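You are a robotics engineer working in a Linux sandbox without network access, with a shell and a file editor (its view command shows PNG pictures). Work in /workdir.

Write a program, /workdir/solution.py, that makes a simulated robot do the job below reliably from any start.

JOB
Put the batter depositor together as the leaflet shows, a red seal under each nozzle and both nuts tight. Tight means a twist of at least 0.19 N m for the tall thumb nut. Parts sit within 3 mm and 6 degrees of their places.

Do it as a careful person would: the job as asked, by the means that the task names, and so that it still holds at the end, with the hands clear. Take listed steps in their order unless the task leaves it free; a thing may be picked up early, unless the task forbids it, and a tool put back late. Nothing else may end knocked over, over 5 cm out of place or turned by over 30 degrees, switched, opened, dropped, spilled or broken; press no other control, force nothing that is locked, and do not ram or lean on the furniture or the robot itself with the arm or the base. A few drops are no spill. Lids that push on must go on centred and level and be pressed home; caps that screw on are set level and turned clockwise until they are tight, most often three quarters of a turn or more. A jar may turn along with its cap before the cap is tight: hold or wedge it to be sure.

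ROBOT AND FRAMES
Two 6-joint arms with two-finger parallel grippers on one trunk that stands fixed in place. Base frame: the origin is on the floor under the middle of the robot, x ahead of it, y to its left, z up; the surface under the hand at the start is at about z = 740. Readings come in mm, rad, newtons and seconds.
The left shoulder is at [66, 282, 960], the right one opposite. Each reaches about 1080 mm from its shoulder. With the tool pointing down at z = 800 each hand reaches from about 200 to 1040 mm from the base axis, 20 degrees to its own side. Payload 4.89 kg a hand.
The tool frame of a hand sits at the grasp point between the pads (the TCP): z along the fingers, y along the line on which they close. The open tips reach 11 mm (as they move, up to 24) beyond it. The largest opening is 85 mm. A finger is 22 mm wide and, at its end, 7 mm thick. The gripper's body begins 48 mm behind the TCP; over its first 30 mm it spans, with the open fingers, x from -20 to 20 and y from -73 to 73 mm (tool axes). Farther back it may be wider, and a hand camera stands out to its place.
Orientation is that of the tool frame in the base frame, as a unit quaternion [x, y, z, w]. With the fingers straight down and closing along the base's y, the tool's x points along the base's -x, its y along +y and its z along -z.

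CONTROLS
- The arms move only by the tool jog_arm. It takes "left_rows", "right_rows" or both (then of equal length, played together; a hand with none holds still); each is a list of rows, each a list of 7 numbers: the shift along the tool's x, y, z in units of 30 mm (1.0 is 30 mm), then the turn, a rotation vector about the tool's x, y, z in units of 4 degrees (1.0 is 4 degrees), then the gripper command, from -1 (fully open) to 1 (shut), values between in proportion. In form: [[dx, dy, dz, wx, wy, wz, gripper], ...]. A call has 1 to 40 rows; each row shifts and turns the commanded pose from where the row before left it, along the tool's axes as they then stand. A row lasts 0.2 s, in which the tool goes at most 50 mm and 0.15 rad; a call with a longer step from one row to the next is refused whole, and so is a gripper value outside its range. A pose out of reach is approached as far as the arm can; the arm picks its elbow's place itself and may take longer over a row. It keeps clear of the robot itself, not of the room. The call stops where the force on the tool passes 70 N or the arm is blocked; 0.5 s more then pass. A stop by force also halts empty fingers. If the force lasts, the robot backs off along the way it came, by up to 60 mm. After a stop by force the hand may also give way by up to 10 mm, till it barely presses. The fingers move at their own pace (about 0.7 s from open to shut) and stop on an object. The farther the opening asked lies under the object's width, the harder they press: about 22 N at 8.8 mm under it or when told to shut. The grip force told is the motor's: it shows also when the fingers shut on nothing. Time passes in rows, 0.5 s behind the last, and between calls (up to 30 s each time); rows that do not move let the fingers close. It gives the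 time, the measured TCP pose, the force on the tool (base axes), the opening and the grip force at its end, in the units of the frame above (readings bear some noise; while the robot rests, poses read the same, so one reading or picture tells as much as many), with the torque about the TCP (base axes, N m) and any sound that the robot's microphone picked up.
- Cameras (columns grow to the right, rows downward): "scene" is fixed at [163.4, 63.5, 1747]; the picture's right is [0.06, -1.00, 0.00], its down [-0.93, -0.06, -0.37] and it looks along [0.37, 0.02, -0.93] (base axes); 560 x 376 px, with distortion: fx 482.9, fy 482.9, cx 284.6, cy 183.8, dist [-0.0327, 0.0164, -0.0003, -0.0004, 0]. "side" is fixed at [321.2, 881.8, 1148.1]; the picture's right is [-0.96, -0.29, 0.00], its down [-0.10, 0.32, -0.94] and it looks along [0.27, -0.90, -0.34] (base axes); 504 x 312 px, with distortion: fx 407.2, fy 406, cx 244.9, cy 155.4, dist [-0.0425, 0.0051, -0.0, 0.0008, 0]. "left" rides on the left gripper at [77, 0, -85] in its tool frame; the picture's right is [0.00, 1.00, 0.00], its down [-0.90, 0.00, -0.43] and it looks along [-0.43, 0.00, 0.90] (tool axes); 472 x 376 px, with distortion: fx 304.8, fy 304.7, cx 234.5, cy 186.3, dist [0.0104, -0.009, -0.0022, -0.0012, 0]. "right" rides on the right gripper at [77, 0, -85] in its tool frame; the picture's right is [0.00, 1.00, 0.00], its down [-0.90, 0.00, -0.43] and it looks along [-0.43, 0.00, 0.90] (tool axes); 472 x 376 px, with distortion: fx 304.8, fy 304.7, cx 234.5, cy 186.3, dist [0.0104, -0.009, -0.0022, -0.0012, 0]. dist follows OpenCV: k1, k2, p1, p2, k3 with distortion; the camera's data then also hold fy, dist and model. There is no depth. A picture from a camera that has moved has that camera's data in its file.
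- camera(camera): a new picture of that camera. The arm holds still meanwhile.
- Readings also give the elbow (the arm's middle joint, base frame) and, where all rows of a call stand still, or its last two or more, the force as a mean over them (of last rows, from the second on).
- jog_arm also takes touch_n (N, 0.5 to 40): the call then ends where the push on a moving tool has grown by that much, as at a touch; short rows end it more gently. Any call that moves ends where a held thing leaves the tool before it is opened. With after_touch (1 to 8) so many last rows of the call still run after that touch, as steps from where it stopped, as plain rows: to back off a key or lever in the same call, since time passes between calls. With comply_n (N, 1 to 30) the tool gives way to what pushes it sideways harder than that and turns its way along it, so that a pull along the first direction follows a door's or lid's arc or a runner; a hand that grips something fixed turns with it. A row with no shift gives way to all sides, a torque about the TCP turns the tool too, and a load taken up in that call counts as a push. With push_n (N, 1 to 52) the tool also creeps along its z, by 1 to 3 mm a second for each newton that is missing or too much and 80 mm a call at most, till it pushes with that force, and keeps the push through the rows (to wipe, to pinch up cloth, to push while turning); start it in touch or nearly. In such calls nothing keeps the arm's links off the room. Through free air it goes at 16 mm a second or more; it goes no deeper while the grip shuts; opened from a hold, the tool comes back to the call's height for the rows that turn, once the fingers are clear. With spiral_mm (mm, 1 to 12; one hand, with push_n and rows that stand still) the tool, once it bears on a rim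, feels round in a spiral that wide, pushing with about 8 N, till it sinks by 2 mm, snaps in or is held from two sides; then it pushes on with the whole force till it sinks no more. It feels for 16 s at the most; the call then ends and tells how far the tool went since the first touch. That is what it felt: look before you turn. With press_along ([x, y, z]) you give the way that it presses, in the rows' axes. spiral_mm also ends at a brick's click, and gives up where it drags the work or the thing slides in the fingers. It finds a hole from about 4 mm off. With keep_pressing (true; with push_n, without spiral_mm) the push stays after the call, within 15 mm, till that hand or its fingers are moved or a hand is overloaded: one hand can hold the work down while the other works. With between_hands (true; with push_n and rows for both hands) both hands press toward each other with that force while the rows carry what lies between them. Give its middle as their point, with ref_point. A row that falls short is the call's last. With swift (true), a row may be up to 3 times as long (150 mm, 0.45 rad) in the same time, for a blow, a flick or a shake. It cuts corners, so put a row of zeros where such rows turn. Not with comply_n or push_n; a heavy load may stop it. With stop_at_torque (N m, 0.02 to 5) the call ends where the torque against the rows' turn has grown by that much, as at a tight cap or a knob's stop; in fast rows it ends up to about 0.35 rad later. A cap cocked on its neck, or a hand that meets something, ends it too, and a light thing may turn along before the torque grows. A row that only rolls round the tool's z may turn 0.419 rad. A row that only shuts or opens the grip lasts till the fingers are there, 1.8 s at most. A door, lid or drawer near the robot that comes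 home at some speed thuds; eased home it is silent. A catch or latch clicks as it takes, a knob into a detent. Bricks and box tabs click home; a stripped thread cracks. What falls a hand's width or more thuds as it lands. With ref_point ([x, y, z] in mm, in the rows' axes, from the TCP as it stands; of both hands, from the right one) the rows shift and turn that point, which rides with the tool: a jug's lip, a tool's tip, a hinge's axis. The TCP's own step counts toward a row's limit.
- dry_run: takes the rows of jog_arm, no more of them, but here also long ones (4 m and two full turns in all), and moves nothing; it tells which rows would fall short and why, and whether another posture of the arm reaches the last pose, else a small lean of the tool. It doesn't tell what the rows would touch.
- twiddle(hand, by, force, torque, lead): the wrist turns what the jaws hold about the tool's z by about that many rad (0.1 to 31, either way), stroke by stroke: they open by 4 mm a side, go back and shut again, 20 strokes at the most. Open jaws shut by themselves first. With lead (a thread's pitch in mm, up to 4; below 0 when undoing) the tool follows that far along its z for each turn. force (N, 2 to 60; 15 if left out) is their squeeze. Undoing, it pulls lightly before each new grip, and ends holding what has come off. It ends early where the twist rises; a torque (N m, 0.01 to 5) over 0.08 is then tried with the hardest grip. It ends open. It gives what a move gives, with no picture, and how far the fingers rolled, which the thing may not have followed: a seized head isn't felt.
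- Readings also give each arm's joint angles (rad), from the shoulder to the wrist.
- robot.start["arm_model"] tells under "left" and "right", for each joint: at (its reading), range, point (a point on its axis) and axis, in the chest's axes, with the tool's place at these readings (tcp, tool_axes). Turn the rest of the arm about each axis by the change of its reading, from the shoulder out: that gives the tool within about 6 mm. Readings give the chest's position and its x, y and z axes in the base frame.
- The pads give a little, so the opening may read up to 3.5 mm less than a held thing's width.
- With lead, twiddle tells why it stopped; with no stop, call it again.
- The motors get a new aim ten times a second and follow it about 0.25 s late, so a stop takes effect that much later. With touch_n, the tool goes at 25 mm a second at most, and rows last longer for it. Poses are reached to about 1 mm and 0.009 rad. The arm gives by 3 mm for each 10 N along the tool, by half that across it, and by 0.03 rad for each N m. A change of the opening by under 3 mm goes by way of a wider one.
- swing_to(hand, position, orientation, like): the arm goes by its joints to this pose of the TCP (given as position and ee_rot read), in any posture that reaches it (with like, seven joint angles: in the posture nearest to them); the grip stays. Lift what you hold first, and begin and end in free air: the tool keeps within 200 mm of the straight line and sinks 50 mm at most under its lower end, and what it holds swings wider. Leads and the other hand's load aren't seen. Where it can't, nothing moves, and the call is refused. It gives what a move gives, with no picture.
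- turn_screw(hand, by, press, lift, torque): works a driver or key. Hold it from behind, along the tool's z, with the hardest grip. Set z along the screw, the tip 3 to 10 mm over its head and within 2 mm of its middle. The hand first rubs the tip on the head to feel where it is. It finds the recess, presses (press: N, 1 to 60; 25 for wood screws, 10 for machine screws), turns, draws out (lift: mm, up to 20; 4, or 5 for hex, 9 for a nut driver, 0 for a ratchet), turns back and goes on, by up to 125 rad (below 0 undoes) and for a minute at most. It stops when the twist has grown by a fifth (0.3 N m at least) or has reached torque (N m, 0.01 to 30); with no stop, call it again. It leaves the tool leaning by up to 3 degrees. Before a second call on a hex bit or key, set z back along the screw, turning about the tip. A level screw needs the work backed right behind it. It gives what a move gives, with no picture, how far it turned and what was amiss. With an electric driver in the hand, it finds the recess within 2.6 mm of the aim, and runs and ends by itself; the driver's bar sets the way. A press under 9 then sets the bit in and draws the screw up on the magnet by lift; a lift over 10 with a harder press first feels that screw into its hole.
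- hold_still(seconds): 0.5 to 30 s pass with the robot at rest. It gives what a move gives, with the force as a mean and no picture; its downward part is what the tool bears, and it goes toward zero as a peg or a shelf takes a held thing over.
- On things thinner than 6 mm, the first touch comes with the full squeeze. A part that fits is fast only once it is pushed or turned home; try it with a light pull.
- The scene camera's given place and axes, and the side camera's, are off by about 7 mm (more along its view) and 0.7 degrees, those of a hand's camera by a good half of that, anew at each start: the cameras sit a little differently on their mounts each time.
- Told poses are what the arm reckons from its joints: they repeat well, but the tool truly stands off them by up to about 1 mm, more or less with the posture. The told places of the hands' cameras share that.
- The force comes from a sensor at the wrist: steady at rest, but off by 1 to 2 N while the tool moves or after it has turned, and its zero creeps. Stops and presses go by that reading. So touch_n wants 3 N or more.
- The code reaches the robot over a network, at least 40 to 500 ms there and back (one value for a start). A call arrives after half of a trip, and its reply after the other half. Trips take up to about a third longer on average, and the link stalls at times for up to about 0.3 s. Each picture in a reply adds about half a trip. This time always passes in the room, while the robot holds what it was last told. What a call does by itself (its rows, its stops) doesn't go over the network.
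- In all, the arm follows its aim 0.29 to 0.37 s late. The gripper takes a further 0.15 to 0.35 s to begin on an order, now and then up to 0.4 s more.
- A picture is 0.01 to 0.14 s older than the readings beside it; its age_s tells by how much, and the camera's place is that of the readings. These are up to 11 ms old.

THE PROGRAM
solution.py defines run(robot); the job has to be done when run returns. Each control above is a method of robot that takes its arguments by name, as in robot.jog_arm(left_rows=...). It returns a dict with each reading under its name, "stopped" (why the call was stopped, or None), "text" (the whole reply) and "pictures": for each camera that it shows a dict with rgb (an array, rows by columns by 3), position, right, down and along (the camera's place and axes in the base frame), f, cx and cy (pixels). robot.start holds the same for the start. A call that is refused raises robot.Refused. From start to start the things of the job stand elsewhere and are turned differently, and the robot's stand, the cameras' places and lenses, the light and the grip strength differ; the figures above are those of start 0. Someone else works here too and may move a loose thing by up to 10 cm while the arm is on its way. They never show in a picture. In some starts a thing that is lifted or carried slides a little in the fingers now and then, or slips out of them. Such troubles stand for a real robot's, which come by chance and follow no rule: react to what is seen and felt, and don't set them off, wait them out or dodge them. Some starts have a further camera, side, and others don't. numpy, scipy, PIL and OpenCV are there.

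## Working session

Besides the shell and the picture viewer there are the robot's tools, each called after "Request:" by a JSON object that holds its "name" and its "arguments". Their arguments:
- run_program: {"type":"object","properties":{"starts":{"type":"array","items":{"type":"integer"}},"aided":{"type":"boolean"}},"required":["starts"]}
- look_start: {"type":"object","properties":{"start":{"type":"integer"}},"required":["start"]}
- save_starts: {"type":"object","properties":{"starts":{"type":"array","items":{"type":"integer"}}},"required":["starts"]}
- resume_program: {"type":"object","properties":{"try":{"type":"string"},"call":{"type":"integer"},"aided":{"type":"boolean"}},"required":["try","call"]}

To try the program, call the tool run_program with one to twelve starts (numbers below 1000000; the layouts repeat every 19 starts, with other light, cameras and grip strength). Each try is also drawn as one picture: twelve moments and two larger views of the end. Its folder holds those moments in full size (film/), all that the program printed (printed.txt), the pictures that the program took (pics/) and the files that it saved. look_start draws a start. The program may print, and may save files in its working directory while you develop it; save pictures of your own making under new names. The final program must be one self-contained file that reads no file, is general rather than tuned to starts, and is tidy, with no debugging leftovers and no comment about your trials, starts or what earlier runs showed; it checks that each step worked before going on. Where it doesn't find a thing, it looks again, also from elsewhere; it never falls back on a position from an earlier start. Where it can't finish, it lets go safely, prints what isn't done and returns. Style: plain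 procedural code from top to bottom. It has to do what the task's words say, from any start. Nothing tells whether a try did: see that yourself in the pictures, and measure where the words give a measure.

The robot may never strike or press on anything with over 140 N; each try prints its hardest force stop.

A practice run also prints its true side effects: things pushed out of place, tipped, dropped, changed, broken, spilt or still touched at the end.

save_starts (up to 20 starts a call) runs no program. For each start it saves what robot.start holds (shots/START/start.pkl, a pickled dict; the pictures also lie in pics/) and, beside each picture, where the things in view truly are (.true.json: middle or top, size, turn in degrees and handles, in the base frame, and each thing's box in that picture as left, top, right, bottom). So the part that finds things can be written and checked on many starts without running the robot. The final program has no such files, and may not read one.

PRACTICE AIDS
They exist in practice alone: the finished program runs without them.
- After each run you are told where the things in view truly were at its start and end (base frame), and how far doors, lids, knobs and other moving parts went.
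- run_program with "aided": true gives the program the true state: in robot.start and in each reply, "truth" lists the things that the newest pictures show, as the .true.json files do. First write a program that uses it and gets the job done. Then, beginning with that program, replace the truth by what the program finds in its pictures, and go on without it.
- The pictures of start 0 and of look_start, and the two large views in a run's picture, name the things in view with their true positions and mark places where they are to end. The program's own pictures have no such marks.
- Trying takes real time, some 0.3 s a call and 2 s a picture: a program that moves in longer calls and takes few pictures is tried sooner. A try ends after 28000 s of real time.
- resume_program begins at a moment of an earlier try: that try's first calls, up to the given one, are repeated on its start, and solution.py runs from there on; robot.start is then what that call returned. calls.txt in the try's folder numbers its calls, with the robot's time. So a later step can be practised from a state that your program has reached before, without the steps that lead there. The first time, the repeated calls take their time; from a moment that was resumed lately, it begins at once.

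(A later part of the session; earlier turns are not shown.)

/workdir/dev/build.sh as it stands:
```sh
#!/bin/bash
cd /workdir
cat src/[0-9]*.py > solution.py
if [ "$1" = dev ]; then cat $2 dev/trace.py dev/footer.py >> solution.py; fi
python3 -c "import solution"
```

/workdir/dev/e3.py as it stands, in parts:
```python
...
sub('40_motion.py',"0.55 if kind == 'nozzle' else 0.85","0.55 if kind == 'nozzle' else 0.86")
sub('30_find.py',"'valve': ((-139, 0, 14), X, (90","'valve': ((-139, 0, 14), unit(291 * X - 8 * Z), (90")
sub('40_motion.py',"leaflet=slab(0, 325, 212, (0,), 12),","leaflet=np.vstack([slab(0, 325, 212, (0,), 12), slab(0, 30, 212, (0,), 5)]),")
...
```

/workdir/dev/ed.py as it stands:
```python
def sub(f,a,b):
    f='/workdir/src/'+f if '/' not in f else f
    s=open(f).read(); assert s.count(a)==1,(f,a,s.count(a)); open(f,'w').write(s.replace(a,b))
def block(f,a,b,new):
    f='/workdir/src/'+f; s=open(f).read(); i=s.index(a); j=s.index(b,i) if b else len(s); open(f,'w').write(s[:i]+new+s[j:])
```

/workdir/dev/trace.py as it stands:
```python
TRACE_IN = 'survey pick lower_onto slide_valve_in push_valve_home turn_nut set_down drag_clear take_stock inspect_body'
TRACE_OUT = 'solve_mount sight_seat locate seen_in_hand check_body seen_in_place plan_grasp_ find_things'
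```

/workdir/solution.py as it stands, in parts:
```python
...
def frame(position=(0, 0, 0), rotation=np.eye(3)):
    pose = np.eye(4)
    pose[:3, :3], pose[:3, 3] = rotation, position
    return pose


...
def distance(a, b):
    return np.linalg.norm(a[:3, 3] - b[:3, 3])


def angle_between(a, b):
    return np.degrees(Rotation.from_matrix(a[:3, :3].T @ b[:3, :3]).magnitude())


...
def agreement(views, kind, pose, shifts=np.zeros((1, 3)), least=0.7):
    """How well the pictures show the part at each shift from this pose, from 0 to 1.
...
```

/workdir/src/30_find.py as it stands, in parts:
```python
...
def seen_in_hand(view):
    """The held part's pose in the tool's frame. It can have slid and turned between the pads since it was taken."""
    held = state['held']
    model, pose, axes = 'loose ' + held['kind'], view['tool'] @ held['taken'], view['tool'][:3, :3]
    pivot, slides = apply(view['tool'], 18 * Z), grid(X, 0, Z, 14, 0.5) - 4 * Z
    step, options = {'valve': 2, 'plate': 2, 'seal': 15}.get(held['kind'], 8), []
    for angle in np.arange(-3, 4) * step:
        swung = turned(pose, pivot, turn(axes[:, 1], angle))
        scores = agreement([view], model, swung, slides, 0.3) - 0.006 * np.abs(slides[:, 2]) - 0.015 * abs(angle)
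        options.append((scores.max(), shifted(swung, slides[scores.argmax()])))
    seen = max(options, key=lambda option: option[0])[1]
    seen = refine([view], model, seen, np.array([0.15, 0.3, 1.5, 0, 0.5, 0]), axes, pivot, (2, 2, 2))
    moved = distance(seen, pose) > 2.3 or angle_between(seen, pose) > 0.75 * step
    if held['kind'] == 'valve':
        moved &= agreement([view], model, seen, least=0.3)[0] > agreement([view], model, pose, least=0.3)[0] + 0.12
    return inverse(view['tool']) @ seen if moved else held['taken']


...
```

```bash
cd /workdir && sh dev/build.sh; sed -n '/> pick/,/> push_valve/p' runs/032_start130/log.txt | cut -c1-215; echo; for s in 131 139 137 135; do echo == $s; sed -n '/> slide_valve/,/> push_valve/p' runs/032_start$s/log.txt | grep touch_n | cut -c1-170; done
```

```text
#61 > pick  valve <0.0 0.0 50.0 y0.0 z(0.0 0.0)>
 #62 ~  r 14  <532.1 -322.2 810.8 y92.1 z(-0.2 -0.0)v> F [3.7, -0.9, 2.9] T [0.14, 0.5, -0.04] w 28.4 0.0 t 147.3 
 #63 TRUTH grinding ring [655.0, -700.0, 755.0] -90.00 tilt 0
 #63 locate v28 valve <532.6 -351.4 740.0 y-87.8 z(0.0 0.0)> -> [<532.6 -351.3 740.0 y-87.8 z(0.0 0.0)> 0.95]
 #64 ~  r 2  <531.2 -321.5 802.1 y92.6 z(0.3 0.2)v> F [3.7, -1.0, 2.5] T [0.16, 0.49, -0.02] w 28.4 0.0 t 149.1 
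 #65 +  r 9 {'touch_n': 6} <531.3 -321.5 764.9 y92.1 z(-0.2 -0.0)v> F [0.0, 0.2, -0.2] T [-0.03, 0.01, -0.02] w 28.4 0.1 t 151.8 
 #66 ~  r 2  <531.2 -321.6 764.8 y92.1 z(-0.1 -0.6)v> F [0.1, 0.2, 0.2] T [-0.11, 0.01, 0.0] w 14.0 23.6 t 153.7 
#66 > slide_valve_in  <0.0 0.0 50.0 y0.0 z(0.0 0.0)>
 #67 ~  r 40  <616.2 -238.9 895.8 y-90.0 z(-0.1 0.7)v> F [-7.6, 1.1, -5.7] T [-0.23, -1.08, 0.05] w 14.0 24.0 t 162.9 
 #68 TRUTH slide valve [616.0, -210.0, 885.0] -90.00 tilt 0
 #68 seen_in_hand v29 -> <29.2 0.3 28.3 y180.0 z(2.1 0.0)v>
 #68 check_body [v29] -> True
 #68 sight_seat  <0.0 0.0 50.0 y0.0 z(0.0 0.0)> [-60 50 80] -> <664.7 -179.1 817.4 y-89.8 z(-0.0 2.1)v>
 #69 ~  r 16  <666.0 -470.7 816.5 y-89.8 z(0.1 2.2)v> F [-7.9, 1.2, -6.1] T [-0.23, -1.12, 0.02] w 14.0 23.9 t 167.5 
 #70 ~  r 2  <666.2 -462.5 817.7 y-89.8 z(0.1 2.2)v> F [-7.8, 0.7, -6.4] T [-0.14, -1.1, 0.02] w 14.0 23.5 t 168.8 
 #71 +  r 8 {'touch_n': 4} <665.4 -456.7 817.3 y-89.8 z(0.1 2.0)v> F [0.3, -0.8, -0.9] T [-0.12, 0.02, -0.03] w 14.0 23.5 t 170.5 stopped in row 5 (right hand): TOUCH
 #72 ~  r 2  <666.1 -462.9 817.9 y-89.5 z(-0.2 1.1)v> F [-0.1, 0.8, -0.9] T [-0.13, -0.02, 0.01] w 14.0 23.8 t 171.8 
 #73 +  r 9 {'touch_n': 4} <665.8 -456.3 817.4 y-90.0 z(-0.2 1.1)v> F [0.1, -1.7, -0.6] T [0.04, 0.03, 0.02] w 14.0 23.1 t 173.7 stopped in row 5 (right hand): TOUCH
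 #74 ~  r 2  <665.8 -462.7 817.6 y-89.7 z(0.2 3.0)v> F [0.2, 0.1, -0.4] T [0.02, 0.04, 0.01] w 14.0 23.2 t 175.0 
 #75 +  r 9 {'touch_n': 4} <665.6 -457.0 817.3 y-89.7 z(-0.2 2.9)v> F [0.0, -1.2, -1.0] T [0.03, -0.03, -0.01] w 14.0 23.5 t 176.8 stopped in row 5 (right hand): TOUCH
 #76 ~  r 2  <665.6 -463.3 817.1 y-89.7 z(-0.0 0.3)v> F [0.3, 0.0, -1.1] T [-0.02, 0.03, -0.02] w 14.0 23.5 t 178.1 
 #77 +  r 9 {'touch_n': 4} <665.5 -439.2 817.6 y-90.0 z(0.1 -0.1)v> F [0.0, -0.9, -1.4] T [0.09, 0.02, 0.07] w 14.0 23.5 t 180.8 
 #78 +  r 27 {'touch_n': 7} <665.7 -399.3 817.1 y-90.0 z(0.0 0.2)v> F [0.0, 1.9, -2.7] T [-0.18, 0.05, -0.02] w 14.0 24.0 t 183.7 stopped in row 10 (right hand): TOUCH
 #79 +  r 15 {'touch_n': 15} <666.0 -476.2 817.3 y-89.5 z(-0.0 0.2)v> F [-0.5, 0.1, -0.8] T [-0.01, -0.08, 0.02] w 14.0 23.5 t 187.6 
 #79 ! slide_valve_in RuntimeError('the valve binds in the bore')
#79 > take_stock  valve
 #80 + hold_still r 0 {'seconds': 1.0} <665.9 -476.2 817.3 y-89.5 z(-0.0 0.2)v> F [-0.4, -0.3, -0.8] T [0.03, -0.05, 0.02] w 14.0 23.3 t 189.3 
 #80 > inspect_body 
  #81 ~  r 24  <626.7 -213.3 984.9 y0.0 z(-0.1 24.1)v> F [2.4, -0.4, 2.2] T [-0.1, 0.32, 0.1] w 14.0 24.0 t 195.1 
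  #82 TRUTH slide valve [597.0, -209.0, 974.0] 0.00 tilt 24
  #83 ~  r 10  <586.1 -149.6 983.5 y0.2 z(15.1 0.1)v> F [4.0, -1.2, 2.2] T [0.16, 0.65, 0.03] w 14.0 23.7 t 198.5 
  #84 TRUTH slide valve [561.0, -150.0, 965.0] 0.00 tilt 16
  #85 ~  r 10  <624.6 -83.9 984.4 y0.2 z(0.2 -24.1)v> F [4.4, -1.2, 1.6] T [0.33, 0.56, -0.25] w 14.0 23.9 t 201.8 
  #86 TRUTH slide valve [595.0, -89.0, 974.0] 1.00 tilt 24
  #86 check_body [v30 v31 v32] -> True
 #86 < inspect_body [v30 v31 v32]
#86 > slide_valve_in  <0.0 0.0 50.0 y0.0 z(0.0 0.0)>
 #87 ~  r 20  <616.5 -239.3 897.6 y-89.4 z(-0.2 1.8)v> F [-0.4, 0.4, -0.5] T [-0.06, -0.06, 0.04] w 14.0 23.4 t 207.1 
 #88 TRUTH slide valve [616.0, -210.0, 887.0] -89.00 tilt 1
 #88 seen_in_hand v33 -> <29.1 0.4 28.1 y180.0 z(2.4 0.0)v>
 #88 check_body [v33] -> True
 #88 sight_seat  <0.0 0.0 50.0 y0.0 z(0.0 0.0)> [-60 50 80] -> <665.1 -179.1 817.1 y-89.7 z(-0.0 2.4)v>
 #89 ~  r 16  <665.6 -471.0 816.9 y-89.6 z(-0.1 2.4)v> F [-0.6, 0.1, -0.8] T [-0.01, -0.11, 0.02] w 14.0 23.4 t 211.7 
 #90 ~  r 2  <666.0 -462.4 817.0 y-90.2 z(-0.1 2.3)v> F [-0.3, -0.5, -0.9] T [0.07, -0.05, 0.03] w 14.0 23.8 t 213.0 
 #91 +  r 8 {'touch_n': 4} <666.7 -456.9 817.3 y-89.6 z(0.2 2.9)v> F [0.1, -1.0, -0.2] T [0.02, -0.01, -0.01] w 14.0 23.7 t 214.7 stopped in row 5 (right hand): TOUCH
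 #92 ~  r 2  <666.7 -462.8 816.9 y-89.6 z(0.1 1.4)v> F [-0.2, 0.6, -0.6] T [-0.08, -0.03, -0.02] w 14.0 23.4 t 216.0 
 #93 +  r 9 {'touch_n': 4} <666.4 -456.2 817.2 y-89.6 z(0.1 1.4)v> F [0.0, -1.7, -0.9] T [0.12, 0.02, 0.04] w 14.0 23.3 t 217.8 stopped in row 5 (right hand): TOUCH
 #94 ~  r 2  <666.2 -463.5 817.5 y-89.6 z(-0.4 3.2)v> F [0.0, 0.2, -1.0] T [-0.01, 0.02, 0.01] w 14.0 23.8 t 219.1 
 #95 +  r 9 {'touch_n': 4} <666.6 -456.9 816.7 y-90.1 z(0.0 3.2)v> F [-0.1, -1.7, -1.1] T [0.05, -0.02, 0.01] w 14.0 24.1 t 220.8 stopped in row 5 (right hand): TOUCH
 #96 ~  r 2  <666.5 -463.3 817.4 y-89.6 z(0.3 0.8)v> F [0.2, -0.3, -0.7] T [0.03, 0.03, -0.02] w 14.0 23.8 t 222.1 
 #97 +  r 9 {'touch_n': 4} <666.1 -439.6 816.5 y-89.6 z(-0.1 0.2)v> F [0.2, -0.6, -0.6] T [0.09, -0.03, -0.01] w 14.0 23.7 t 224.8 
 #98 +  r 27 {'touch_n': 7} <666.1 -370.7 816.4 y-89.7 z(-0.1 0.2)v> F [0.3, 2.5, -3.0] T [-0.18, 0.02, 0.01] w 14.0 24.0 t 228.9 stopped in row 16 (right hand): TOUCH
 #99 ~  r 2  <666.0 -371.0 817.2 y-89.7 z(-0.1 0.2)v> F [0.2, 0.5, 0.1] T [-0.06, 0.04, 0.0] w 26.5 0.1 t 230.6 
 #100 ~  r 5  <666.1 -371.4 866.9 y-89.7 z(-0.1 0.2)v> F [0.1, 0.3, -0.2] T [-0.03, 0.01, 0.0] w 26.5 0.0 t 232.5 
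#100 > push_valve_home 

== 131
 #71 +  r 9 {'touch_n': 4} <657.2 -201.9 815.5 y90.2 z(-0.2 1.4)v> F [0.0, -1.2, -0.4] T [-0.04, 0.0, -0.01] w 13.9 24.6 t 157.1 stopped in row 6 (right hand): TOUCH
 #73 +  r 9 {'touch_n': 4} <657.2 -201.8 815.0 y89.7 z(0.3 0.6)v> F [0.8, -0.5, -0.6] T [-0.09, 0.09, 0.01] w 13.9 24.7 t 160.1 stopped in row 6 (right hand): TOUCH
 #75 +  r 9 {'touch_n': 4} <656.9 -202.5 815.4 y90.2 z(-0.0 2.9)v> F [0.8, -0.7, -1.0] T [-0.04, 0.07, -0.02] w 13.9 24.8 t 163.1 stopped in row 6 (right hand): TOUCH
 #77 +  r 9 {'touch_n': 4} <657.6 -188.1 814.8 y90.2 z(0.2 -0.3)v> F [0.0, -1.7, -0.1] T [0.25, -0.02, 0.02] w 13.9 25.2 t 166.8 
 #78 +  r 28 {'touch_n': 7} <657.1 -49.0 816.3 y90.2 z(-0.2 -0.4)v> F [0.2, -0.7, -7.0] T [-0.35, 0.02, -0.09] w 13.9 24.9 t 173.2 
== 139
 #71 +  r 9 {'touch_n': 4} <715.5 -255.9 815.6 y-90.2 z(0.2 -2.3)v> F [0.0, -1.2, -0.4] T [-0.04, -0.01, 0.02] w 14.0 36.6 t 164.4 stopped in row 6 (right hand): TOUCH
 #73 +  r 9 {'touch_n': 4} <714.8 -255.7 815.7 y-90.1 z(0.1 -2.8)v> F [-0.6, -1.6, -0.7] T [0.07, -0.09, -0.02] w 14.0 36.7 t 167.4 stopped in row 5 (right hand): TOUCH
 #75 +  r 9 {'touch_n': 4} <715.6 -256.6 815.5 y-89.7 z(0.3 -1.0)v> F [0.5, -1.1, -1.0] T [-0.07, 0.03, -0.03] w 14.0 36.2 t 170.5 stopped in row 5 (right hand): TOUCH
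 #77 +  r 9 {'touch_n': 4} <716.0 -255.3 816.6 y-89.5 z(-0.1 -3.9)v> F [0.1, -0.8, -1.4] T [-0.04, 0.01, 0.03] w 14.0 36.5 t 173.6 stopped in row 6 (right hand): TOUCH
 #79 +  r 9 {'touch_n': 4} <715.2 -240.9 815.9 y-89.7 z(0.4 0.1)v> F [1.2, -0.6, -1.1] T [0.0, 0.14, -0.03] w 14.0 36.9 t 177.4 
 #80 +  r 28 {'touch_n': 7} <715.3 -101.5 815.8 y-90.1 z(-0.2 0.3)v> F [-0.7, -0.5, -1.2] T [-0.05, -0.03, 0.08] w 14.0 37.7 t 183.9 
== 137
 #71 +  r 9 {'touch_n': 4} <601.7 -338.6 815.5 y-93.8 z(-0.5 -2.2)v> F [-0.5, -0.8, -0.2] T [-0.04, -0.06, 0.02] w 14.0 42.1 t 154.7 stopped in row 6 (right hand): TOUCH
 #73 +  r 9 {'touch_n': 4} <600.6 -338.1 815.0 y-93.8 z(-0.1 -2.9)v> F [-0.4, -1.6, -0.6] T [0.06, -0.04, 0.03] w 14.0 41.7 t 157.6 stopped in row 6 (right hand): TOUCH
 #75 +  r 9 {'touch_n': 4} <600.7 -338.7 814.9 y-93.8 z(-0.2 -1.0)v> F [0.2, -0.8, -1.0] T [-0.02, 0.03, -0.01] w 14.0 41.6 t 160.3 stopped in row 5 (right hand): TOUCH
 #77 +  r 9 {'touch_n': 4} <601.2 -337.5 815.4 y-93.7 z(-0.5 -4.0)v> F [-0.2, -1.2, -0.7] T [-0.01, 0.02, 0.05] w 14.0 42.4 t 163.2 stopped in row 6 (right hand): TOUCH
 #79 +  r 9 {'touch_n': 4} <602.2 -323.3 815.2 y-93.6 z(0.1 -0.2)v> F [0.1, -0.3, -0.7] T [0.06, 0.0, 0.0] w 14.0 42.4 t 166.8 
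 #80 +  r 28 {'touch_n': 7} <611.2 -183.7 815.2 y-93.6 z(-0.0 -0.2)v> F [-2.0, -2.2, 3.7] T [0.06, 0.03, -0.06] w 14.0 41.4 t 173.1 
== 135
 #71 +  r 9 {'touch_n': 4} <828.5 -242.7 815.6 y99.4 z(-0.1 1.5)v> F [1.3, -1.2, 0.0] T [0.05, 0.14, -0.01] w 13.9 29.0 t 156.7 stopped in row 6 (right hand): TOUCH
 #73 +  r 9 {'touch_n': 4} <825.9 -228.3 815.6 y99.1 z(0.2 0.0)v> F [0.0, -0.4, -0.5] T [0.05, 0.05, 0.06] w 13.9 28.6 t 160.5 
 #74 +  r 28 {'touch_n': 7} <803.4 -89.9 816.4 y99.0 z(-0.2 0.6)v> F [0.3, -0.8, -4.1] T [-0.11, -0.1, -0.05] w 13.9 28.8 t 166.9 
```

```bash
cd /workdir/dev && python - <<'E'
from ed import *
sub('30_find.py','''    moved = distance(seen, pose) > 2.3 or angle_between(seen, pose) > 0.75 * step
    if held['kind'] == 'valve':
        moved &= agreement([view], model, seen, least=0.3)[0] > agreement([view], model, pose, least=0.3)[0] + 0.12
''','''    slack = 2 if held['kind'] == 'valve' and held['tries'] == 1 else 1
    moved = distance(seen, pose) > 2.3 * slack or angle_between(seen, pose) > 0.75 * step * slack
''')
sub('30_find.py','''    """The held part's pose in the tool's frame. It can have slid and turned between the pads since it was taken."""
''','''    """The held part's pose in the tool's frame. It can have slid and turned between the pads since it was taken.

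    Little of the valve is in sight, so a first try with it goes by the grip unless it is seen far off.
    """
''')
E
cd .. && sh dev/build.sh && wc -l solution.py && awk 'length>120' solution.py; grep -n "open(\|pickle\|truth\|log.txt\|experiment" solution.py; diff dev/solution_v7.py solution.py; rm -rf src_v8; cp -r src src_v8
```

```text
1601 solution.py
689c689,692
<     """The held part's pose in the tool's frame. It can have slid and turned between the pads since it was taken."""
---
>     """The held part's pose in the tool's frame. It can have slid and turned between the pads since it was taken.
> 
>     Little of the valve is in sight, so a first try with it goes by the grip unless it is seen far off.
>     """
700c703,704
<     moved = distance(seen, pose) > 2.3 or angle_between(seen, pose) > 0.75 * step
---
>     slack = 2 if held['kind'] == 'valve' and held['tries'] == 1 else 1
>     moved = distance(seen, pose) > 2.3 * slack or angle_between(seen, pose) > 0.75 * step * slack
1391c1395,1398
<     """Finds the bore with the valve's tip and slides the valve in until the fingers near the body."""
---
>     """Finds the bore with the valve's tip and slides the valve in until the fingers near the body.
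> 
>     What is least sure is the valve's slope in the fingers, so the tip is raised and lowered by tilting the hand.
>     """
1397,1398c1404,1405
<     for left, up in ((0, 0), (0, 3), (0, -3), (3, 0), (-3, 0), (0, 6), (0, -6)):
<         aim = shifted(entry, left * aside + up * Z)
---
>     for left, dip in ((0, 0), (0, 1), (0, -1), (0, 2), (0, -2), (3, 0), (-3, 0)):
>         aim = shifted(turned(entry, entry[:3, 3], turn(aside, dip)), left * aside)
```

Request:
{"name": "run_program", "arguments": {"starts": [141,142,143,144,145,146,147,149,150,151,152,153]}}

```text
start 141: the program ran to its end; ended at 1051 s after 274 calls; force stops 0; side effects: none; picture: runs/033_start141/film.png
truly, at the start (base frame, mm): depositor body middle [644.0, -98.0, 793.0], turned -91.0 degrees; slide valve middle [542.0, -305.0, 754.0], turned -92.0 degrees; stop pin middle [734.0, -154.0, 757.0], turned 58.0 degrees; red seal middle [654.0, 119.0, 744.0], turned 12.0 degrees; steel nozzle middle [465.0, -373.0, 759.0], turned -174.0 degrees; red seal middle [780.0, 216.0, 744.0], turned -69.0 degrees; steel nozzle middle [770.0, -234.0, 759.0], turned 19.0 degrees; red seal middle [861.0, 168.0, 744.0], turned -150.0 degrees; steel nozzle middle [778.0, -60.0, 759.0], turned -76.0 degrees; red seal middle [750.0, 14.0, 744.0], turned 28.0 degrees; steel nozzle middle [717.0, -498.0, 759.0], turned -154.0 degrees; clamp plate middle [457.0, 55.0, 744.0], turned 134.0 degrees; tall thumb nut middle [604.0, -419.0, 754.0], turned -45.0 degrees; tall thumb nut middle [615.0, -296.0, 754.0], turned -15.0 degrees; pin block middle [780.0, 95.0, 751.0], turned -90.0 degrees; bronze bush middle [745.0, -635.0, 760.0], turned -90.0 degrees
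truly, at the end (base frame, mm): depositor body middle [644.0, -99.0, 793.0], turned -91.0 degrees; slide valve middle [644.0, -99.0, 804.0], turned -91.0 degrees; stop pin middle [647.0, 39.0, 801.0], turned 147.0 degrees; steel nozzle middle [645.0, -36.0, 839.0], turned -145.0 degrees; red seal middle [644.0, -78.0, 816.0], turned -104.0 degrees; steel nozzle middle [643.0, -120.0, 839.0], turned 46.0 degrees; red seal middle [642.0, -161.0, 816.0], turned 178.0 degrees; steel nozzle middle [643.0, -161.0, 839.0], turned -107.0 degrees; red seal middle [644.0, -35.0, 816.0], turned -17.0 degrees; steel nozzle middle [644.0, -78.0, 839.0], turned -124.0 degrees; clamp plate middle [644.0, -98.0, 828.0], turned 89.0 degrees; tall thumb nut middle [642.0, -208.0, 846.0], turned -67.0 degrees; tall thumb nut middle [646.0, 11.0, 846.0], turned -6.0 degrees; grinding cone middle [575.0, -660.0, 751.0], turned -90.0 degrees; vanilla ganache disc middle [685.0, 492.0, 748.0], turned -90.0 degrees; grinding ring middle [655.0, -650.0, 755.0], turned -90.0 degrees
The depositor is put together and both nuts are tight.

start 142: the program ran to its end; ended at 1261 s after 329 calls; force stops 0; side effects: none; picture: runs/033_start142/film.png
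truly, at the start (base frame, mm): depositor body middle [715.0, -100.0, 793.0], turned -90.0 degrees; slide valve middle [474.0, -370.0, 754.0], turned -46.0 degrees; stop pin middle [554.0, 109.0, 757.0], turned -30.0 degrees; red seal middle [726.0, 64.0, 744.0], turned 72.0 degrees; steel nozzle middle [776.0, -273.0, 759.0], turned 80.0 degrees; red seal middle [814.0, 34.0, 744.0], turned -7.0 degrees; steel nozzle middle [750.0, -442.0, 759.0], turned -110.0 degrees; red seal middle [846.0, 187.0, 744.0], turned -115.0 degrees; steel nozzle middle [614.0, -43.0, 759.0], turned -96.0 degrees; red seal middle [734.0, 131.0, 744.0], turned 12.0 degrees; steel nozzle middle [970.0, -436.0, 759.0], turned -7.0 degrees; clamp plate middle [635.0, 173.0, 744.0], turned 105.0 degrees; tall thumb nut middle [724.0, -275.0, 754.0], turned -147.0 degrees; tall thumb nut middle [836.0, -89.0, 754.0], turned 116.0 degrees; pin block middle [830.0, 95.0, 751.0], turned -90.0 degrees
truly, at the end (base frame, mm): depositor body middle [715.0, -100.0, 793.0], turned -90.0 degrees; slide valve middle [715.0, -101.0, 804.0], turned -90.0 degrees; stop pin middle [714.0, 37.0, 801.0], turned -59.0 degrees; steel nozzle middle [715.0, -79.0, 839.0], turned 169.0 degrees; steel nozzle middle [715.0, -37.0, 839.0], turned -80.0 degrees; steel nozzle middle [715.0, -121.0, 839.0], turned -142.0 degrees; red seal middle [715.0, -121.0, 816.0], turned -19.0 degrees; steel nozzle middle [715.0, -163.0, 839.0], turned 21.0 degrees; clamp plate middle [715.0, -101.0, 828.0], turned 90.0 degrees; tall thumb nut middle [715.0, 10.0, 846.0], turned -155.0 degrees; tall thumb nut middle [715.0, -210.0, 846.0], turned 84.0 degrees; grinding cone middle [625.0, -660.0, 751.0], turned -90.0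 degrees
Trouble: the fingers missed the seal.
The depositor is put together and both nuts are tight.

start 143: the program ran to its end; ended at 1177 s after 314 calls; force stops 0; side effects: none; picture: runs/033_start143/film.png
truly, at the start (base frame, mm): depositor body middle [661.0, -94.0, 793.0], turned -89.0 degrees; slide valve middle [397.0, -162.0, 754.0], turned 95.0 degrees; stop pin middle [800.0, -129.0, 757.0], turned 1.0 degrees; red seal middle [643.0, 115.0, 744.0], turned 14.0 degrees; steel nozzle middle [764.0, -322.0, 759.0], turned -13.0 degrees; red seal middle [690.0, 174.0, 744.0], turned 20.0 degrees; steel nozzle middle [746.0, -267.0, 759.0], turned 109.0 degrees; red seal middle [866.0, 165.0, 744.0], turned 77.0 degrees; steel nozzle middle [564.0, -264.0, 759.0], turned -39.0 degrees; red seal middle [786.0, -72.0, 744.0], turned 69.0 degrees; steel nozzle middle [660.0, -451.0, 759.0], turned 169.0 degrees; clamp plate middle [546.0, 213.0, 744.0], turned 96.0 degrees; tall thumb nut middle [736.0, -496.0, 754.0], turned 169.0 degrees; tall thumb nut middle [789.0, -420.0, 754.0], turned -41.0 degrees; pin block middle [780.0, 95.0, 751.0], turned -90.0 degrees; grinding cone middle [575.0, -660.0, 751.0], turned -90.0 degrees
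truly, at the end (base frame, mm): depositor body middle [661.0, -94.0, 793.0], turned -89.0 degrees; slide valve middle [661.0, -94.0, 804.0], turned -89.0 degrees; stop pin middle [658.0, 44.0, 801.0], turned 32.0 degrees; red seal middle [660.0, -73.0, 816.0], turned -14.0 degrees; steel nozzle middle [661.0, -73.0, 839.0], turned 17.0 degrees; red seal middle [662.0, -115.0, 816.0], turned -11.0 degrees; steel nozzle middle [662.0, -157.0, 839.0], turned -174.0 degrees; red seal middle [662.0, -157.0, 816.0], turned 46.0 degrees; steel nozzle middle [660.0, -31.0, 839.0], turned -8.0 degrees; red seal middle [660.0, -31.0, 816.0], turned 45.0 degrees; steel nozzle middle [661.0, -115.0, 839.0], turned -161.0 degrees; clamp plate middle [660.0, -95.0, 828.0], turned 91.0 degrees; tall thumb nut middle [659.0, 16.0, 846.0], turned 177.0 degrees; tall thumb nut middle [663.0, -204.0, 846.0], turned -61.0 degrees; grinding cone middle [575.0, -660.0, 751.0], turned -90.0 degrees; vanilla ganache disc middle [685.0, 492.0, 748.0], turned -90.0 degrees
Trouble: the valve is not where it was.
The depositor is put together and both nuts are tight.

start 144: the program ran to its end; ended at 1276 s after 394 calls; force stops 0; side effects: none; picture: runs/033_start144/film.png
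truly, at the start (base frame, mm): depositor body middle [812.0, -54.0, 793.0], turned 105.0 degrees; slide valve middle [630.0, -329.0, 754.0], turned 92.0 degrees; stop pin middle [948.0, 180.0, 757.0], turned 41.0 degrees; red seal middle [630.0, 42.0, 744.0], turned 138.0 degrees; steel nozzle middle [819.0, -306.0, 759.0], turned 38.0 degrees; red seal middle [757.0, 245.0, 744.0], turned -155.0 degrees; steel nozzle middle [735.0, -352.0, 759.0], turned 1.0 degrees; red seal middle [713.0, 165.0, 744.0], turned 134.0 degrees; steel nozzle middle [965.0, -373.0, 759.0], turned -115.0 degrees; red seal middle [946.0, 245.0, 744.0], turned -37.0 degrees; steel nozzle middle [747.0, -260.0, 759.0], turned 162.0 degrees; clamp plate middle [552.0, 204.0, 744.0], turned -62.0 degrees; tall thumb nut middle [689.0, -237.0, 754.0], turned 45.0 degrees; tall thumb nut middle [825.0, -391.0, 754.0], turned -166.0 degrees; grinding ring middle [755.0, -600.0, 755.0], turned -90.0 degrees; grinding cone middle [675.0, -610.0, 751.0], turned -90.0 degrees
truly, at the end (base frame, mm): depositor body middle [812.0, -54.0, 793.0], turned 105.0 degrees; slide valve middle [812.0, -54.0, 804.0], turned -75.0 degrees; stop pin middle [775.0, 79.0, 801.0], turned 26.0 degrees; red seal middle [828.0, -115.0, 816.0], turned -178.0 degrees; steel nozzle middle [817.0, -75.0, 839.0], turned 83.0 degrees; red seal middle [795.0, 7.0, 816.0], turned 177.0 degrees; steel nozzle middle [806.0, -34.0, 839.0], turned 47.0 degrees; red seal middle [817.0, -74.0, 816.0], turned 180.0 degrees; steel nozzle middle [828.0, -115.0, 839.0], turned -72.0 degrees; red seal middle [806.0, -33.0, 816.0], turned -63.0 degrees; steel nozzle middle [795.0, 7.0, 839.0], turned -153.0 degrees; clamp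 plate middle [812.0, -55.0, 828.0], turned -75.0 degrees; tall thumb nut middle [841.0, -160.0, 846.0], turned -44.0 degrees; tall thumb nut middle [783.0, 52.0, 846.0], turned -2.0 degrees; grinding cone middle [675.0, -610.0, 751.0], turned -90.0 degrees
Trouble: the grip on the valve is lost.
The valve has slipped out of the fingers.
Trouble: the grip on the seal is lost.
The seal has slipped out of the fingers.
Trouble: the nozzle is not where it was.
The depositor is put together and both nuts are tight.

start 145: the program ran to its end; ended at 1298 s after 389 calls; force stops 0; side effects: none; picture: runs/033_start145/film.png
truly, at the start (base frame, mm): depositor body middle [782.0, -43.0, 793.0], turned -90.0 degrees; slide valve middle [664.0, -259.0, 754.0], turned -86.0 degrees; stop pin middle [890.0, 48.0, 757.0], turned -167.0 degrees; red seal middle [996.0, 167.0, 744.0], turned -6.0 degrees; steel nozzle middle [884.0, -424.0, 759.0], turned 87.0 degrees; red seal middle [766.0, 228.0, 744.0], turned -26.0 degrees; steel nozzle middle [459.0, -139.0, 759.0], turned -32.0 degrees; red seal middle [895.0, 210.0, 744.0], turned -77.0 degrees; steel nozzle middle [867.0, -349.0, 759.0], turned -87.0 degrees; red seal middle [545.0, 232.0, 744.0], turned -119.0 degrees; steel nozzle middle [730.0, -220.0, 759.0], turned 109.0 degrees; clamp plate middle [623.0, 56.0, 744.0], turned 68.0 degrees; tall thumb nut middle [877.0, -129.0, 754.0], turned -136.0 degrees; tall thumb nut middle [808.0, -248.0, 754.0], turned 56.0 degrees; pin block middle [880.0, 145.0, 751.0], turned -90.0 degrees; vanilla ganache disc middle [785.0, 542.0, 748.0], turned -90.0 degrees
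truly, at the end (base frame, mm): depositor body middle [782.0, -43.0, 793.0], turned -90.0 degrees; slide valve middle [782.0, -44.0, 804.0], turned -90.0 degrees; stop pin middle [782.0, 94.0, 801.0], turned 163.0 degrees; steel nozzle middle [783.0, -65.0, 839.0], turned 118.0 degrees; red seal middle [783.0, -65.0, 816.0], turned -55.0 degrees; steel nozzle middle [783.0, -107.0, 839.0], turned -2.0 degrees; steel nozzle middle [783.0, -23.0, 839.0], turned -57.0 degrees; red seal middle [782.0, -106.0, 816.0], turned -88.0 degrees; steel nozzle middle [782.0, 19.0, 839.0], turned 138.0 degrees; clamp plate middle [782.0, -44.0, 828.0], turned 90.0 degrees; tall thumb nut middle [782.0, 67.0, 846.0], turned 148.0 degrees; tall thumb nut middle [782.0, -153.0, 846.0], turned 22.0 degrees; grinding cone middle [675.0, -610.0, 751.0], turned -90.0 degrees
Trouble: the valve is not where it was.
Trouble: the seat of the valve is not where it was.
Trouble: the valve binds in the bore.
The depositor is put together and both nuts are tight.

start 146: the program ran to its end; ended at 1216 s after 316 calls; force stops 0; side effects: none; picture: runs/033_start146/film.png
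truly, at the start (base frame, mm): depositor body middle [726.0, 52.0, 793.0], turned -93.0 degrees; slide valve middle [611.0, -100.0, 754.0], turned -93.0 degrees; stop pin middle [578.0, 105.0, 757.0], turned -17.0 degrees; red seal middle [526.0, 82.0, 744.0], turned 134.0 degrees; steel nozzle middle [434.0, -67.0, 759.0], turned 96.0 degrees; red seal middle [832.0, 106.0, 744.0], turned 100.0 degrees; steel nozzle middle [684.0, -190.0, 759.0], turned -139.0 degrees; red seal middle [877.0, 346.0, 744.0], turned -175.0 degrees; steel nozzle middle [904.0, -317.0, 759.0], turned -134.0 degrees; red seal middle [541.0, 292.0, 744.0], turned -174.0 degrees; steel nozzle middle [769.0, -151.0, 759.0], turned -22.0 degrees; clamp plate middle [476.0, 185.0, 744.0], turned -4.0 degrees; tall thumb nut middle [711.0, -116.0, 754.0], turned -76.0 degrees; tall thumb nut middle [880.0, -258.0, 754.0], turned -135.0 degrees; pin block middle [830.0, 245.0, 751.0], turned -90.0 degrees; grinding cone middle [625.0, -510.0, 751.0], turned -90.0 degrees
truly, at the end (base frame, mm): depositor body middle [726.0, 52.0, 793.0], turned -93.0 degrees; slide valve middle [725.0, 52.0, 804.0], turned -93.0 degrees; stop pin middle [733.0, 190.0, 801.0], turned -50.0 degrees; red seal middle [727.0, 73.0, 816.0], turned 101.0 degrees; steel nozzle middle [722.0, -10.0, 839.0], turned 122.0 degrees; red seal middle [729.0, 115.0, 816.0], turned 70.0 degrees; steel nozzle middle [729.0, 115.0, 839.0], turned -112.0 degrees; red seal middle [722.0, -10.0, 816.0], turned 152.0 degrees; steel nozzle middle [727.0, 73.0, 839.0], turned -107.0 degrees; red seal middle [725.0, 31.0, 816.0], turned 154.0 degrees; steel nozzle middle [724.0, 32.0, 839.0], turned -6.0 degrees; clamp plate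 middle [726.0, 53.0, 828.0], turned -93.0 degrees; tall thumb nut middle [732.0, 162.0, 846.0], turned -139.0 degrees; tall thumb nut middle [719.0, -57.0, 846.0], turned 132.0 degrees; grinding cone middle [625.0, -510.0, 751.0], turned -90.0 degrees; flour drawer middle [642.0, -606.0, 760.0], turned -84.0 degrees
Trouble: the nozzle is not where it was.
The depositor is put together and both nuts are tight.

start 147: the program ran to its end; ended at 1129 s after 299 calls; force stops 0; side effects: none; picture: runs/033_start147/film.png
truly, at the start (base frame, mm): depositor body middle [708.0, 78.0, 793.0], turned -96.0 degrees; slide valve middle [491.0, -167.0, 754.0], turned 39.0 degrees; stop pin middle [814.0, 339.0, 757.0], turned 65.0 degrees; red seal middle [615.0, 336.0, 744.0], turned 112.0 degrees; steel nozzle middle [737.0, -387.0, 759.0], turned 81.0 degrees; red seal middle [711.0, 408.0, 744.0], turned 28.0 degrees; steel nozzle middle [818.0, 73.0, 759.0], turned 89.0 degrees; red seal middle [703.0, 304.0, 744.0], turned 56.0 degrees; steel nozzle middle [713.0, -184.0, 759.0], turned 52.0 degrees; red seal middle [530.0, 243.0, 744.0], turned -1.0 degrees; steel nozzle middle [871.0, -308.0, 759.0], turned -74.0 degrees; clamp plate middle [597.0, 172.0, 744.0], turned -92.0 degrees; tall thumb nut middle [775.0, -280.0, 754.0], turned 125.0 degrees; tall thumb nut middle [552.0, -21.0, 754.0], turned 141.0 degrees; pin block middle [830.0, 245.0, 751.0], turned -90.0 degrees; vanilla ganache disc middle [735.0, 642.0, 748.0], turned -90.0 degrees
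truly, at the end (base frame, mm): depositor body middle [708.0, 78.0, 793.0], turned -96.0 degrees; slide valve middle [708.0, 77.0, 804.0], turned -96.0 degrees; stop pin middle [721.0, 215.0, 801.0], turned 29.0 degrees; red seal middle [714.0, 141.0, 816.0], turned 73.0 degrees; steel nozzle middle [710.0, 98.0, 839.0], turned 105.0 degrees; red seal middle [706.0, 57.0, 816.0], turned -9.0 degrees; steel nozzle middle [702.0, 15.0, 839.0], turned 52.0 degrees; red seal middle [702.0, 15.0, 816.0], turned 19.0 degrees; steel nozzle middle [714.0, 140.0, 839.0], turned 77.0 degrees; red seal middle [710.0, 99.0, 816.0], turned -37.0 degrees; steel nozzle middle [706.0, 57.0, 839.0], turned -49.0 degrees; clamp plate middle [709.0, 77.0, 828.0], turned -96.0 degrees; tall thumb nut middle [697.0, -32.0, 846.0], turned 37.0 degrees; tall thumb nut middle [719.0, 187.0, 846.0], turned -152.0 degrees; grinding cone middle [625.0, -510.0, 751.0], turned -90.0 degrees; flour drawer middle [642.0, -606.0, 760.0], turned -84.0 degrees
Trouble: the valve binds in the bore.
The depositor is put together and both nuts are tight.

start 149: the program ran to its end; ended at 1313 s after 356 calls; force stops 0; side effects: none; picture: runs/033_start149/film.png
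truly, at the start (base frame, mm): depositor body middle [665.0, -150.0, 793.0], turned -90.0 degrees; slide valve middle [532.0, -351.0, 754.0], turned 92.0 degrees; stop pin middle [825.0, 69.0, 757.0], turned -45.0 degrees; red seal middle [776.0, -85.0, 744.0], turned -76.0 degrees; steel nozzle middle [550.0, -104.0, 759.0], turned -152.0 degrees; red seal middle [639.0, 144.0, 744.0], turned 145.0 degrees; steel nozzle middle [655.0, -420.0, 759.0], turned -29.0 degrees; red seal middle [467.0, -53.0, 744.0], turned -12.0 degrees; steel nozzle middle [773.0, -446.0, 759.0], turned -54.0 degrees; red seal middle [553.0, -50.0, 744.0], turned 87.0 degrees; steel nozzle middle [914.0, -494.0, 759.0], turned 33.0 degrees; clamp plate middle [443.0, 80.0, 744.0], turned 144.0 degrees; tall thumb nut middle [748.0, -340.0, 754.0], turned -108.0 degrees; tall thumb nut middle [682.0, -329.0, 754.0], turned 111.0 degrees; grinding ring middle [655.0, -700.0, 755.0], turned -90.0 degrees; bronze bush middle [745.0, -685.0, 760.0], turned -90.0 degrees
truly, at the end (base frame, mm): depositor body middle [661.0, -150.0, 793.0], turned -88.0 degrees; slide valve middle [661.0, -150.0, 804.0], turned -88.0 degrees; stop pin middle [657.0, -13.0, 801.0], turned -143.0 degrees; red seal middle [659.0, -87.0, 816.0], turned -103.0 degrees; steel nozzle middle [662.0, -213.0, 839.0], turned -178.0 degrees; red seal middle [663.0, -213.0, 816.0], turned 104.0 degrees; steel nozzle middle [659.0, -87.0, 839.0], turned 3.0 degrees; red seal middle [660.0, -129.0, 816.0], turned -42.0 degrees; steel nozzle middle [660.0, -129.0, 839.0], turned -22.0 degrees; red seal middle [661.0, -171.0, 816.0], turned 58.0 degrees; steel nozzle middle [661.0, -171.0, 839.0], turned 64.0 degrees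; clamp plate middle [660.0, -150.0, 828.0], turned 92.0 degrees; tall thumb nut middle [664.0, -260.0, 846.0], turned -99.0 degrees; tall thumb nut middle [658.0, -40.0, 846.0], turned 82.0 degrees; grinding cone middle [575.0, -710.0, 751.0], turned -90.0 degrees; vanilla ganache disc middle [685.0, 442.0, 748.0], turned -90.0 degrees
Trouble: the nozzle is not where it was.
Trouble: the grip on the plate is lost.
The plate has slipped out of the fingers.
The depositor is put together and both nuts are tight.

start 150: the program ran to its end; ended at 1072 s after 279 calls; force stops 0; side effects: none; picture: runs/033_start150/film.png
truly, at the start (base frame, mm): depositor body middle [657.0, 104.0, 793.0], turned -90.0 degrees; slide valve middle [479.0, -179.0, 754.0], turned -153.0 degrees; stop pin middle [630.0, 393.0, 757.0], turned 45.0 degrees; red seal middle [780.0, 216.0, 744.0], turned -36.0 degrees; steel nozzle middle [761.0, -13.0, 759.0], turned 97.0 degrees; red seal middle [689.0, 282.0, 744.0], turned -97.0 degrees; steel nozzle middle [501.0, 52.0, 759.0], turned 55.0 degrees; red seal middle [718.0, 430.0, 744.0], turned 93.0 degrees; steel nozzle middle [891.0, -232.0, 759.0], turned -14.0 degrees; red seal middle [454.0, 282.0, 744.0], turned -169.0 degrees; steel nozzle middle [786.0, 138.0, 759.0], turned 121.0 degrees; clamp plate middle [431.0, 153.0, 744.0], turned -174.0 degrees; tall thumb nut middle [732.0, -187.0, 754.0], turned 148.0 degrees; tall thumb nut middle [743.0, -126.0, 754.0], turned -3.0 degrees; grinding cone middle [575.0, -460.0, 751.0], turned -90.0 degrees; grinding ring middle [655.0, -450.0, 755.0], turned -90.0 degrees
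truly, at the end (base frame, mm): depositor body middle [657.0, 104.0, 793.0], turned -90.0 degrees; slide valve middle [657.0, 104.0, 804.0], turned -90.0 degrees; stop pin middle [657.0, 242.0, 801.0], turned 14.0 degrees; red seal middle [657.0, 125.0, 816.0], turned -67.0 degrees; steel nozzle middle [657.0, 125.0, 839.0], turned 127.0 degrees; red seal middle [657.0, 167.0, 816.0], turned -67.0 degrees; steel nozzle middle [657.0, 83.0, 839.0], turned 83.0 degrees; red seal middle [656.0, 41.0, 816.0], turned 64.0 degrees; steel nozzle middle [657.0, 167.0, 839.0], turned 13.0 degrees; red seal middle [657.0, 83.0, 816.0], turned 163.0 degrees; steel nozzle middle [657.0, 41.0, 839.0], turned 91.0 degrees; clamp plate middle [657.0, 104.0, 828.0], turned 90.0 degrees; tall thumb nut middle [656.0, -6.0, 846.0], turned 124.0 degrees; tall thumb nut middle [657.0, 214.0, 846.0], turned 0.0 degrees; grinding cone middle [575.0, -460.0, 751.0], turned -90.0 degrees; flour drawer middle [592.0, -556.0, 760.0], turned -84.0 degrees
The depositor is put together and both nuts are tight.

start 151: the program ran to its end; ended at 1188 s after 315 calls; force stops 0; side effects: none; picture: runs/033_start151/film.png
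truly, at the start (base frame, mm): depositor body middle [607.0, -64.0, 793.0], turned -93.0 degrees; slide valve middle [428.0, -422.0, 754.0], turned 37.0 degrees; stop pin middle [728.0, -128.0, 757.0], turned 141.0 degrees; red seal middle [652.0, 150.0, 744.0], turned -117.0 degrees; steel nozzle middle [722.0, 9.0, 759.0], turned 147.0 degrees; red seal middle [377.0, -15.0, 744.0], turned 106.0 degrees; steel nozzle middle [588.0, -234.0, 759.0], turned 18.0 degrees; red seal middle [410.0, 52.0, 744.0], turned -57.0 degrees; steel nozzle middle [431.0, -133.0, 759.0], turned -108.0 degrees; red seal middle [408.0, 180.0, 744.0], turned -33.0 degrees; steel nozzle middle [500.0, -182.0, 759.0], turned 98.0 degrees; clamp plate middle [495.0, 30.0, 744.0], turned -90.0 degrees; tall thumb nut middle [693.0, -351.0, 754.0], turned -105.0 degrees; tall thumb nut middle [559.0, -290.0, 754.0], turned -83.0 degrees; pin block middle [730.0, 95.0, 751.0], turned -90.0 degrees; leaflet middle [879.0, -150.0, 873.0], turned -90.0 degrees
truly, at the end (base frame, mm): depositor body middle [607.0, -64.0, 793.0], turned -93.0 degrees; slide valve middle [607.0, -65.0, 804.0], turned -93.0 degrees; stop pin middle [614.0, 73.0, 801.0], turned 168.0 degrees; red seal middle [606.0, -85.0, 816.0], turned -151.0 degrees; steel nozzle middle [608.0, -43.0, 839.0], turned 114.0 degrees; red seal middle [610.0, -1.0, 816.0], turned 73.0 degrees; steel nozzle middle [604.0, -127.0, 839.0], turned 30.0 degrees; red seal middle [608.0, -43.0, 816.0], turned -90.0 degrees; steel nozzle middle [606.0, -85.0, 839.0], turned -81.0 degrees; red seal middle [604.0, -127.0, 816.0], turned -67.0 degrees; steel nozzle middle [611.0, -1.0, 839.0], turned 125.0 degrees; clamp plate middle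 [607.0, -63.0, 828.0], turned -93.0 degrees; tall thumb nut middle [601.0, -174.0, 846.0], turned 160.0 degrees; tall thumb nut middle [613.0, 46.0, 846.0], turned 65.0 degrees; grinding cone middle [525.0, -660.0, 751.0], turned -90.0 degrees; vanilla ganache disc middle [635.0, 492.0, 748.0], turned -90.0 degrees
Trouble: the seal is not where it was.
The depositor is put together and both nuts are tight.

start 152: the program ran to its end; ended at 1019 s after 277 calls; force stops 0; side effects: none; picture: runs/033_start152/film.png
truly, at the start (base frame, mm): depositor body middle [602.0, 84.0, 793.0], turned -88.0 degrees; slide valve middle [425.0, -184.0, 754.0], turned -173.0 degrees; stop pin middle [718.0, 134.0, 757.0], turned -59.0 degrees; red seal middle [527.0, 346.0, 744.0], turned 88.0 degrees; steel nozzle middle [729.0, 81.0, 759.0], turned -15.0 degrees; red seal middle [396.0, 181.0, 744.0], turned 67.0 degrees; steel nozzle middle [632.0, -158.0, 759.0], turned -46.0 degrees; red seal middle [616.0, 330.0, 744.0], turned -126.0 degrees; steel nozzle middle [723.0, -181.0, 759.0], turned -170.0 degrees; red seal middle [712.0, 362.0, 744.0], turned 131.0 degrees; steel nozzle middle [749.0, -279.0, 759.0], turned -36.0 degrees; clamp plate middle [501.0, 189.0, 744.0], turned -89.0 degrees; tall thumb nut middle [734.0, -39.0, 754.0], turned 89.0 degrees; tall thumb nut middle [712.0, 20.0, 754.0], turned 71.0 degrees; vanilla ganache disc middle [635.0, 642.0, 748.0], turned -90.0 degrees; chocolate ganache disc middle [702.0, 642.0, 748.0], turned -90.0 degrees
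truly, at the end (base frame, mm): depositor body middle [602.0, 84.0, 793.0], turned -88.0 degrees; slide valve middle [602.0, 83.0, 804.0], turned -87.0 degrees; stop pin middle [596.0, 222.0, 801.0], turned -87.0 degrees; red seal middle [601.0, 105.0, 816.0], turned 91.0 degrees; steel nozzle middle [605.0, 21.0, 839.0], turned 17.0 degrees; red seal middle [599.0, 147.0, 816.0], turned 39.0 degrees; steel nozzle middle [600.0, 147.0, 839.0], turned -13.0 degrees; red seal middle [605.0, 21.0, 816.0], turned -154.0 degrees; steel nozzle middle [602.0, 105.0, 839.0], turned -136.0 degrees; red seal middle [603.0, 63.0, 816.0], turned 105.0 degrees; steel nozzle middle [603.0, 63.0, 839.0], turned -4.0 degrees; clamp plate middle [603.0, 83.0, 828.0], turned -88.0 degrees; tall thumb nut middle [607.0, -26.0, 846.0], turned -14.0 degrees; tall thumb nut middle [598.0, 194.0, 846.0], turned -139.0 degrees; grinding cone middle [525.0, -510.0, 751.0], turned -90.0 degrees; flour drawer middle [542.0, -606.0, 760.0], turned -84.0 degrees
The depositor is put together and both nuts are tight.

start 153: the program ran to its end; ended at 1328 s after 365 calls; force stops 0; side effects: none; picture: runs/033_start153/film.png
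truly, at the start (base frame, mm): depositor body middle [607.0, 24.0, 793.0], turned 93.0 degrees; slide valve middle [495.0, -136.0, 754.0], turned -90.0 degrees; stop pin middle [732.0, -76.0, 757.0], turned 151.0 degrees; red seal middle [709.0, 51.0, 744.0], turned -1.0 degrees; steel nozzle middle [444.0, -121.0, 759.0], turned -145.0 degrees; red seal middle [623.0, 256.0, 744.0], turned -47.0 degrees; steel nozzle middle [404.0, -197.0, 759.0], turned 23.0 degrees; red seal middle [818.0, 299.0, 744.0], turned 155.0 degrees; steel nozzle middle [643.0, -193.0, 759.0], turned -39.0 degrees; red seal middle [496.0, 254.0, 744.0], turned 14.0 degrees; steel nozzle middle [632.0, -329.0, 759.0], turned -90.0 degrees; clamp plate middle [373.0, 99.0, 744.0], turned -172.0 degrees; tall thumb nut middle [701.0, -14.0, 754.0], turned -9.0 degrees; tall thumb nut middle [649.0, -283.0, 754.0], turned 7.0 degrees; pin block middle [730.0, 245.0, 751.0], turned -90.0 degrees; leaflet middle [879.0, 0.0, 873.0], turned -90.0 degrees
truly, at the end (base frame, mm): depositor body middle [607.0, 24.0, 793.0], turned 92.0 degrees; slide valve middle [606.0, 23.0, 804.0], turned -88.0 degrees; stop pin middle [600.0, 161.0, 801.0], turned -176.0 degrees; red seal middle [604.0, 87.0, 816.0], turned -43.0 degrees; steel nozzle middle [606.0, 45.0, 839.0], turned -113.0 degrees; red seal middle [608.0, 3.0, 816.0], turned -74.0 degrees; steel nozzle middle [610.0, -39.0, 839.0], turned -41.0 degrees; red seal middle [609.0, -39.0, 816.0], turned 130.0 degrees; steel nozzle middle [608.0, 3.0, 839.0], turned -22.0 degrees; red seal middle [606.0, 45.0, 816.0], turned -13.0 degrees; steel nozzle middle [604.0, 87.0, 839.0], turned -57.0 degrees; clamp plate middle [607.0, 23.0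, 828.0], turned 92.0 degrees; tall thumb nut middle [602.0, 134.0, 846.0], turned -88.0 degrees; tall thumb nut middle [611.0, -86.0, 846.0], turned -36.0 degrees; grinding cone middle [525.0, -510.0, 751.0], turned -90.0 degrees; flour drawer middle [542.0, -606.0, 760.0], turned -84.0 degrees
Trouble: the grip on the nozzle is lost.
The nozzle has slipped out of the fingers.
The depositor is put together and both nuts are tight.
```

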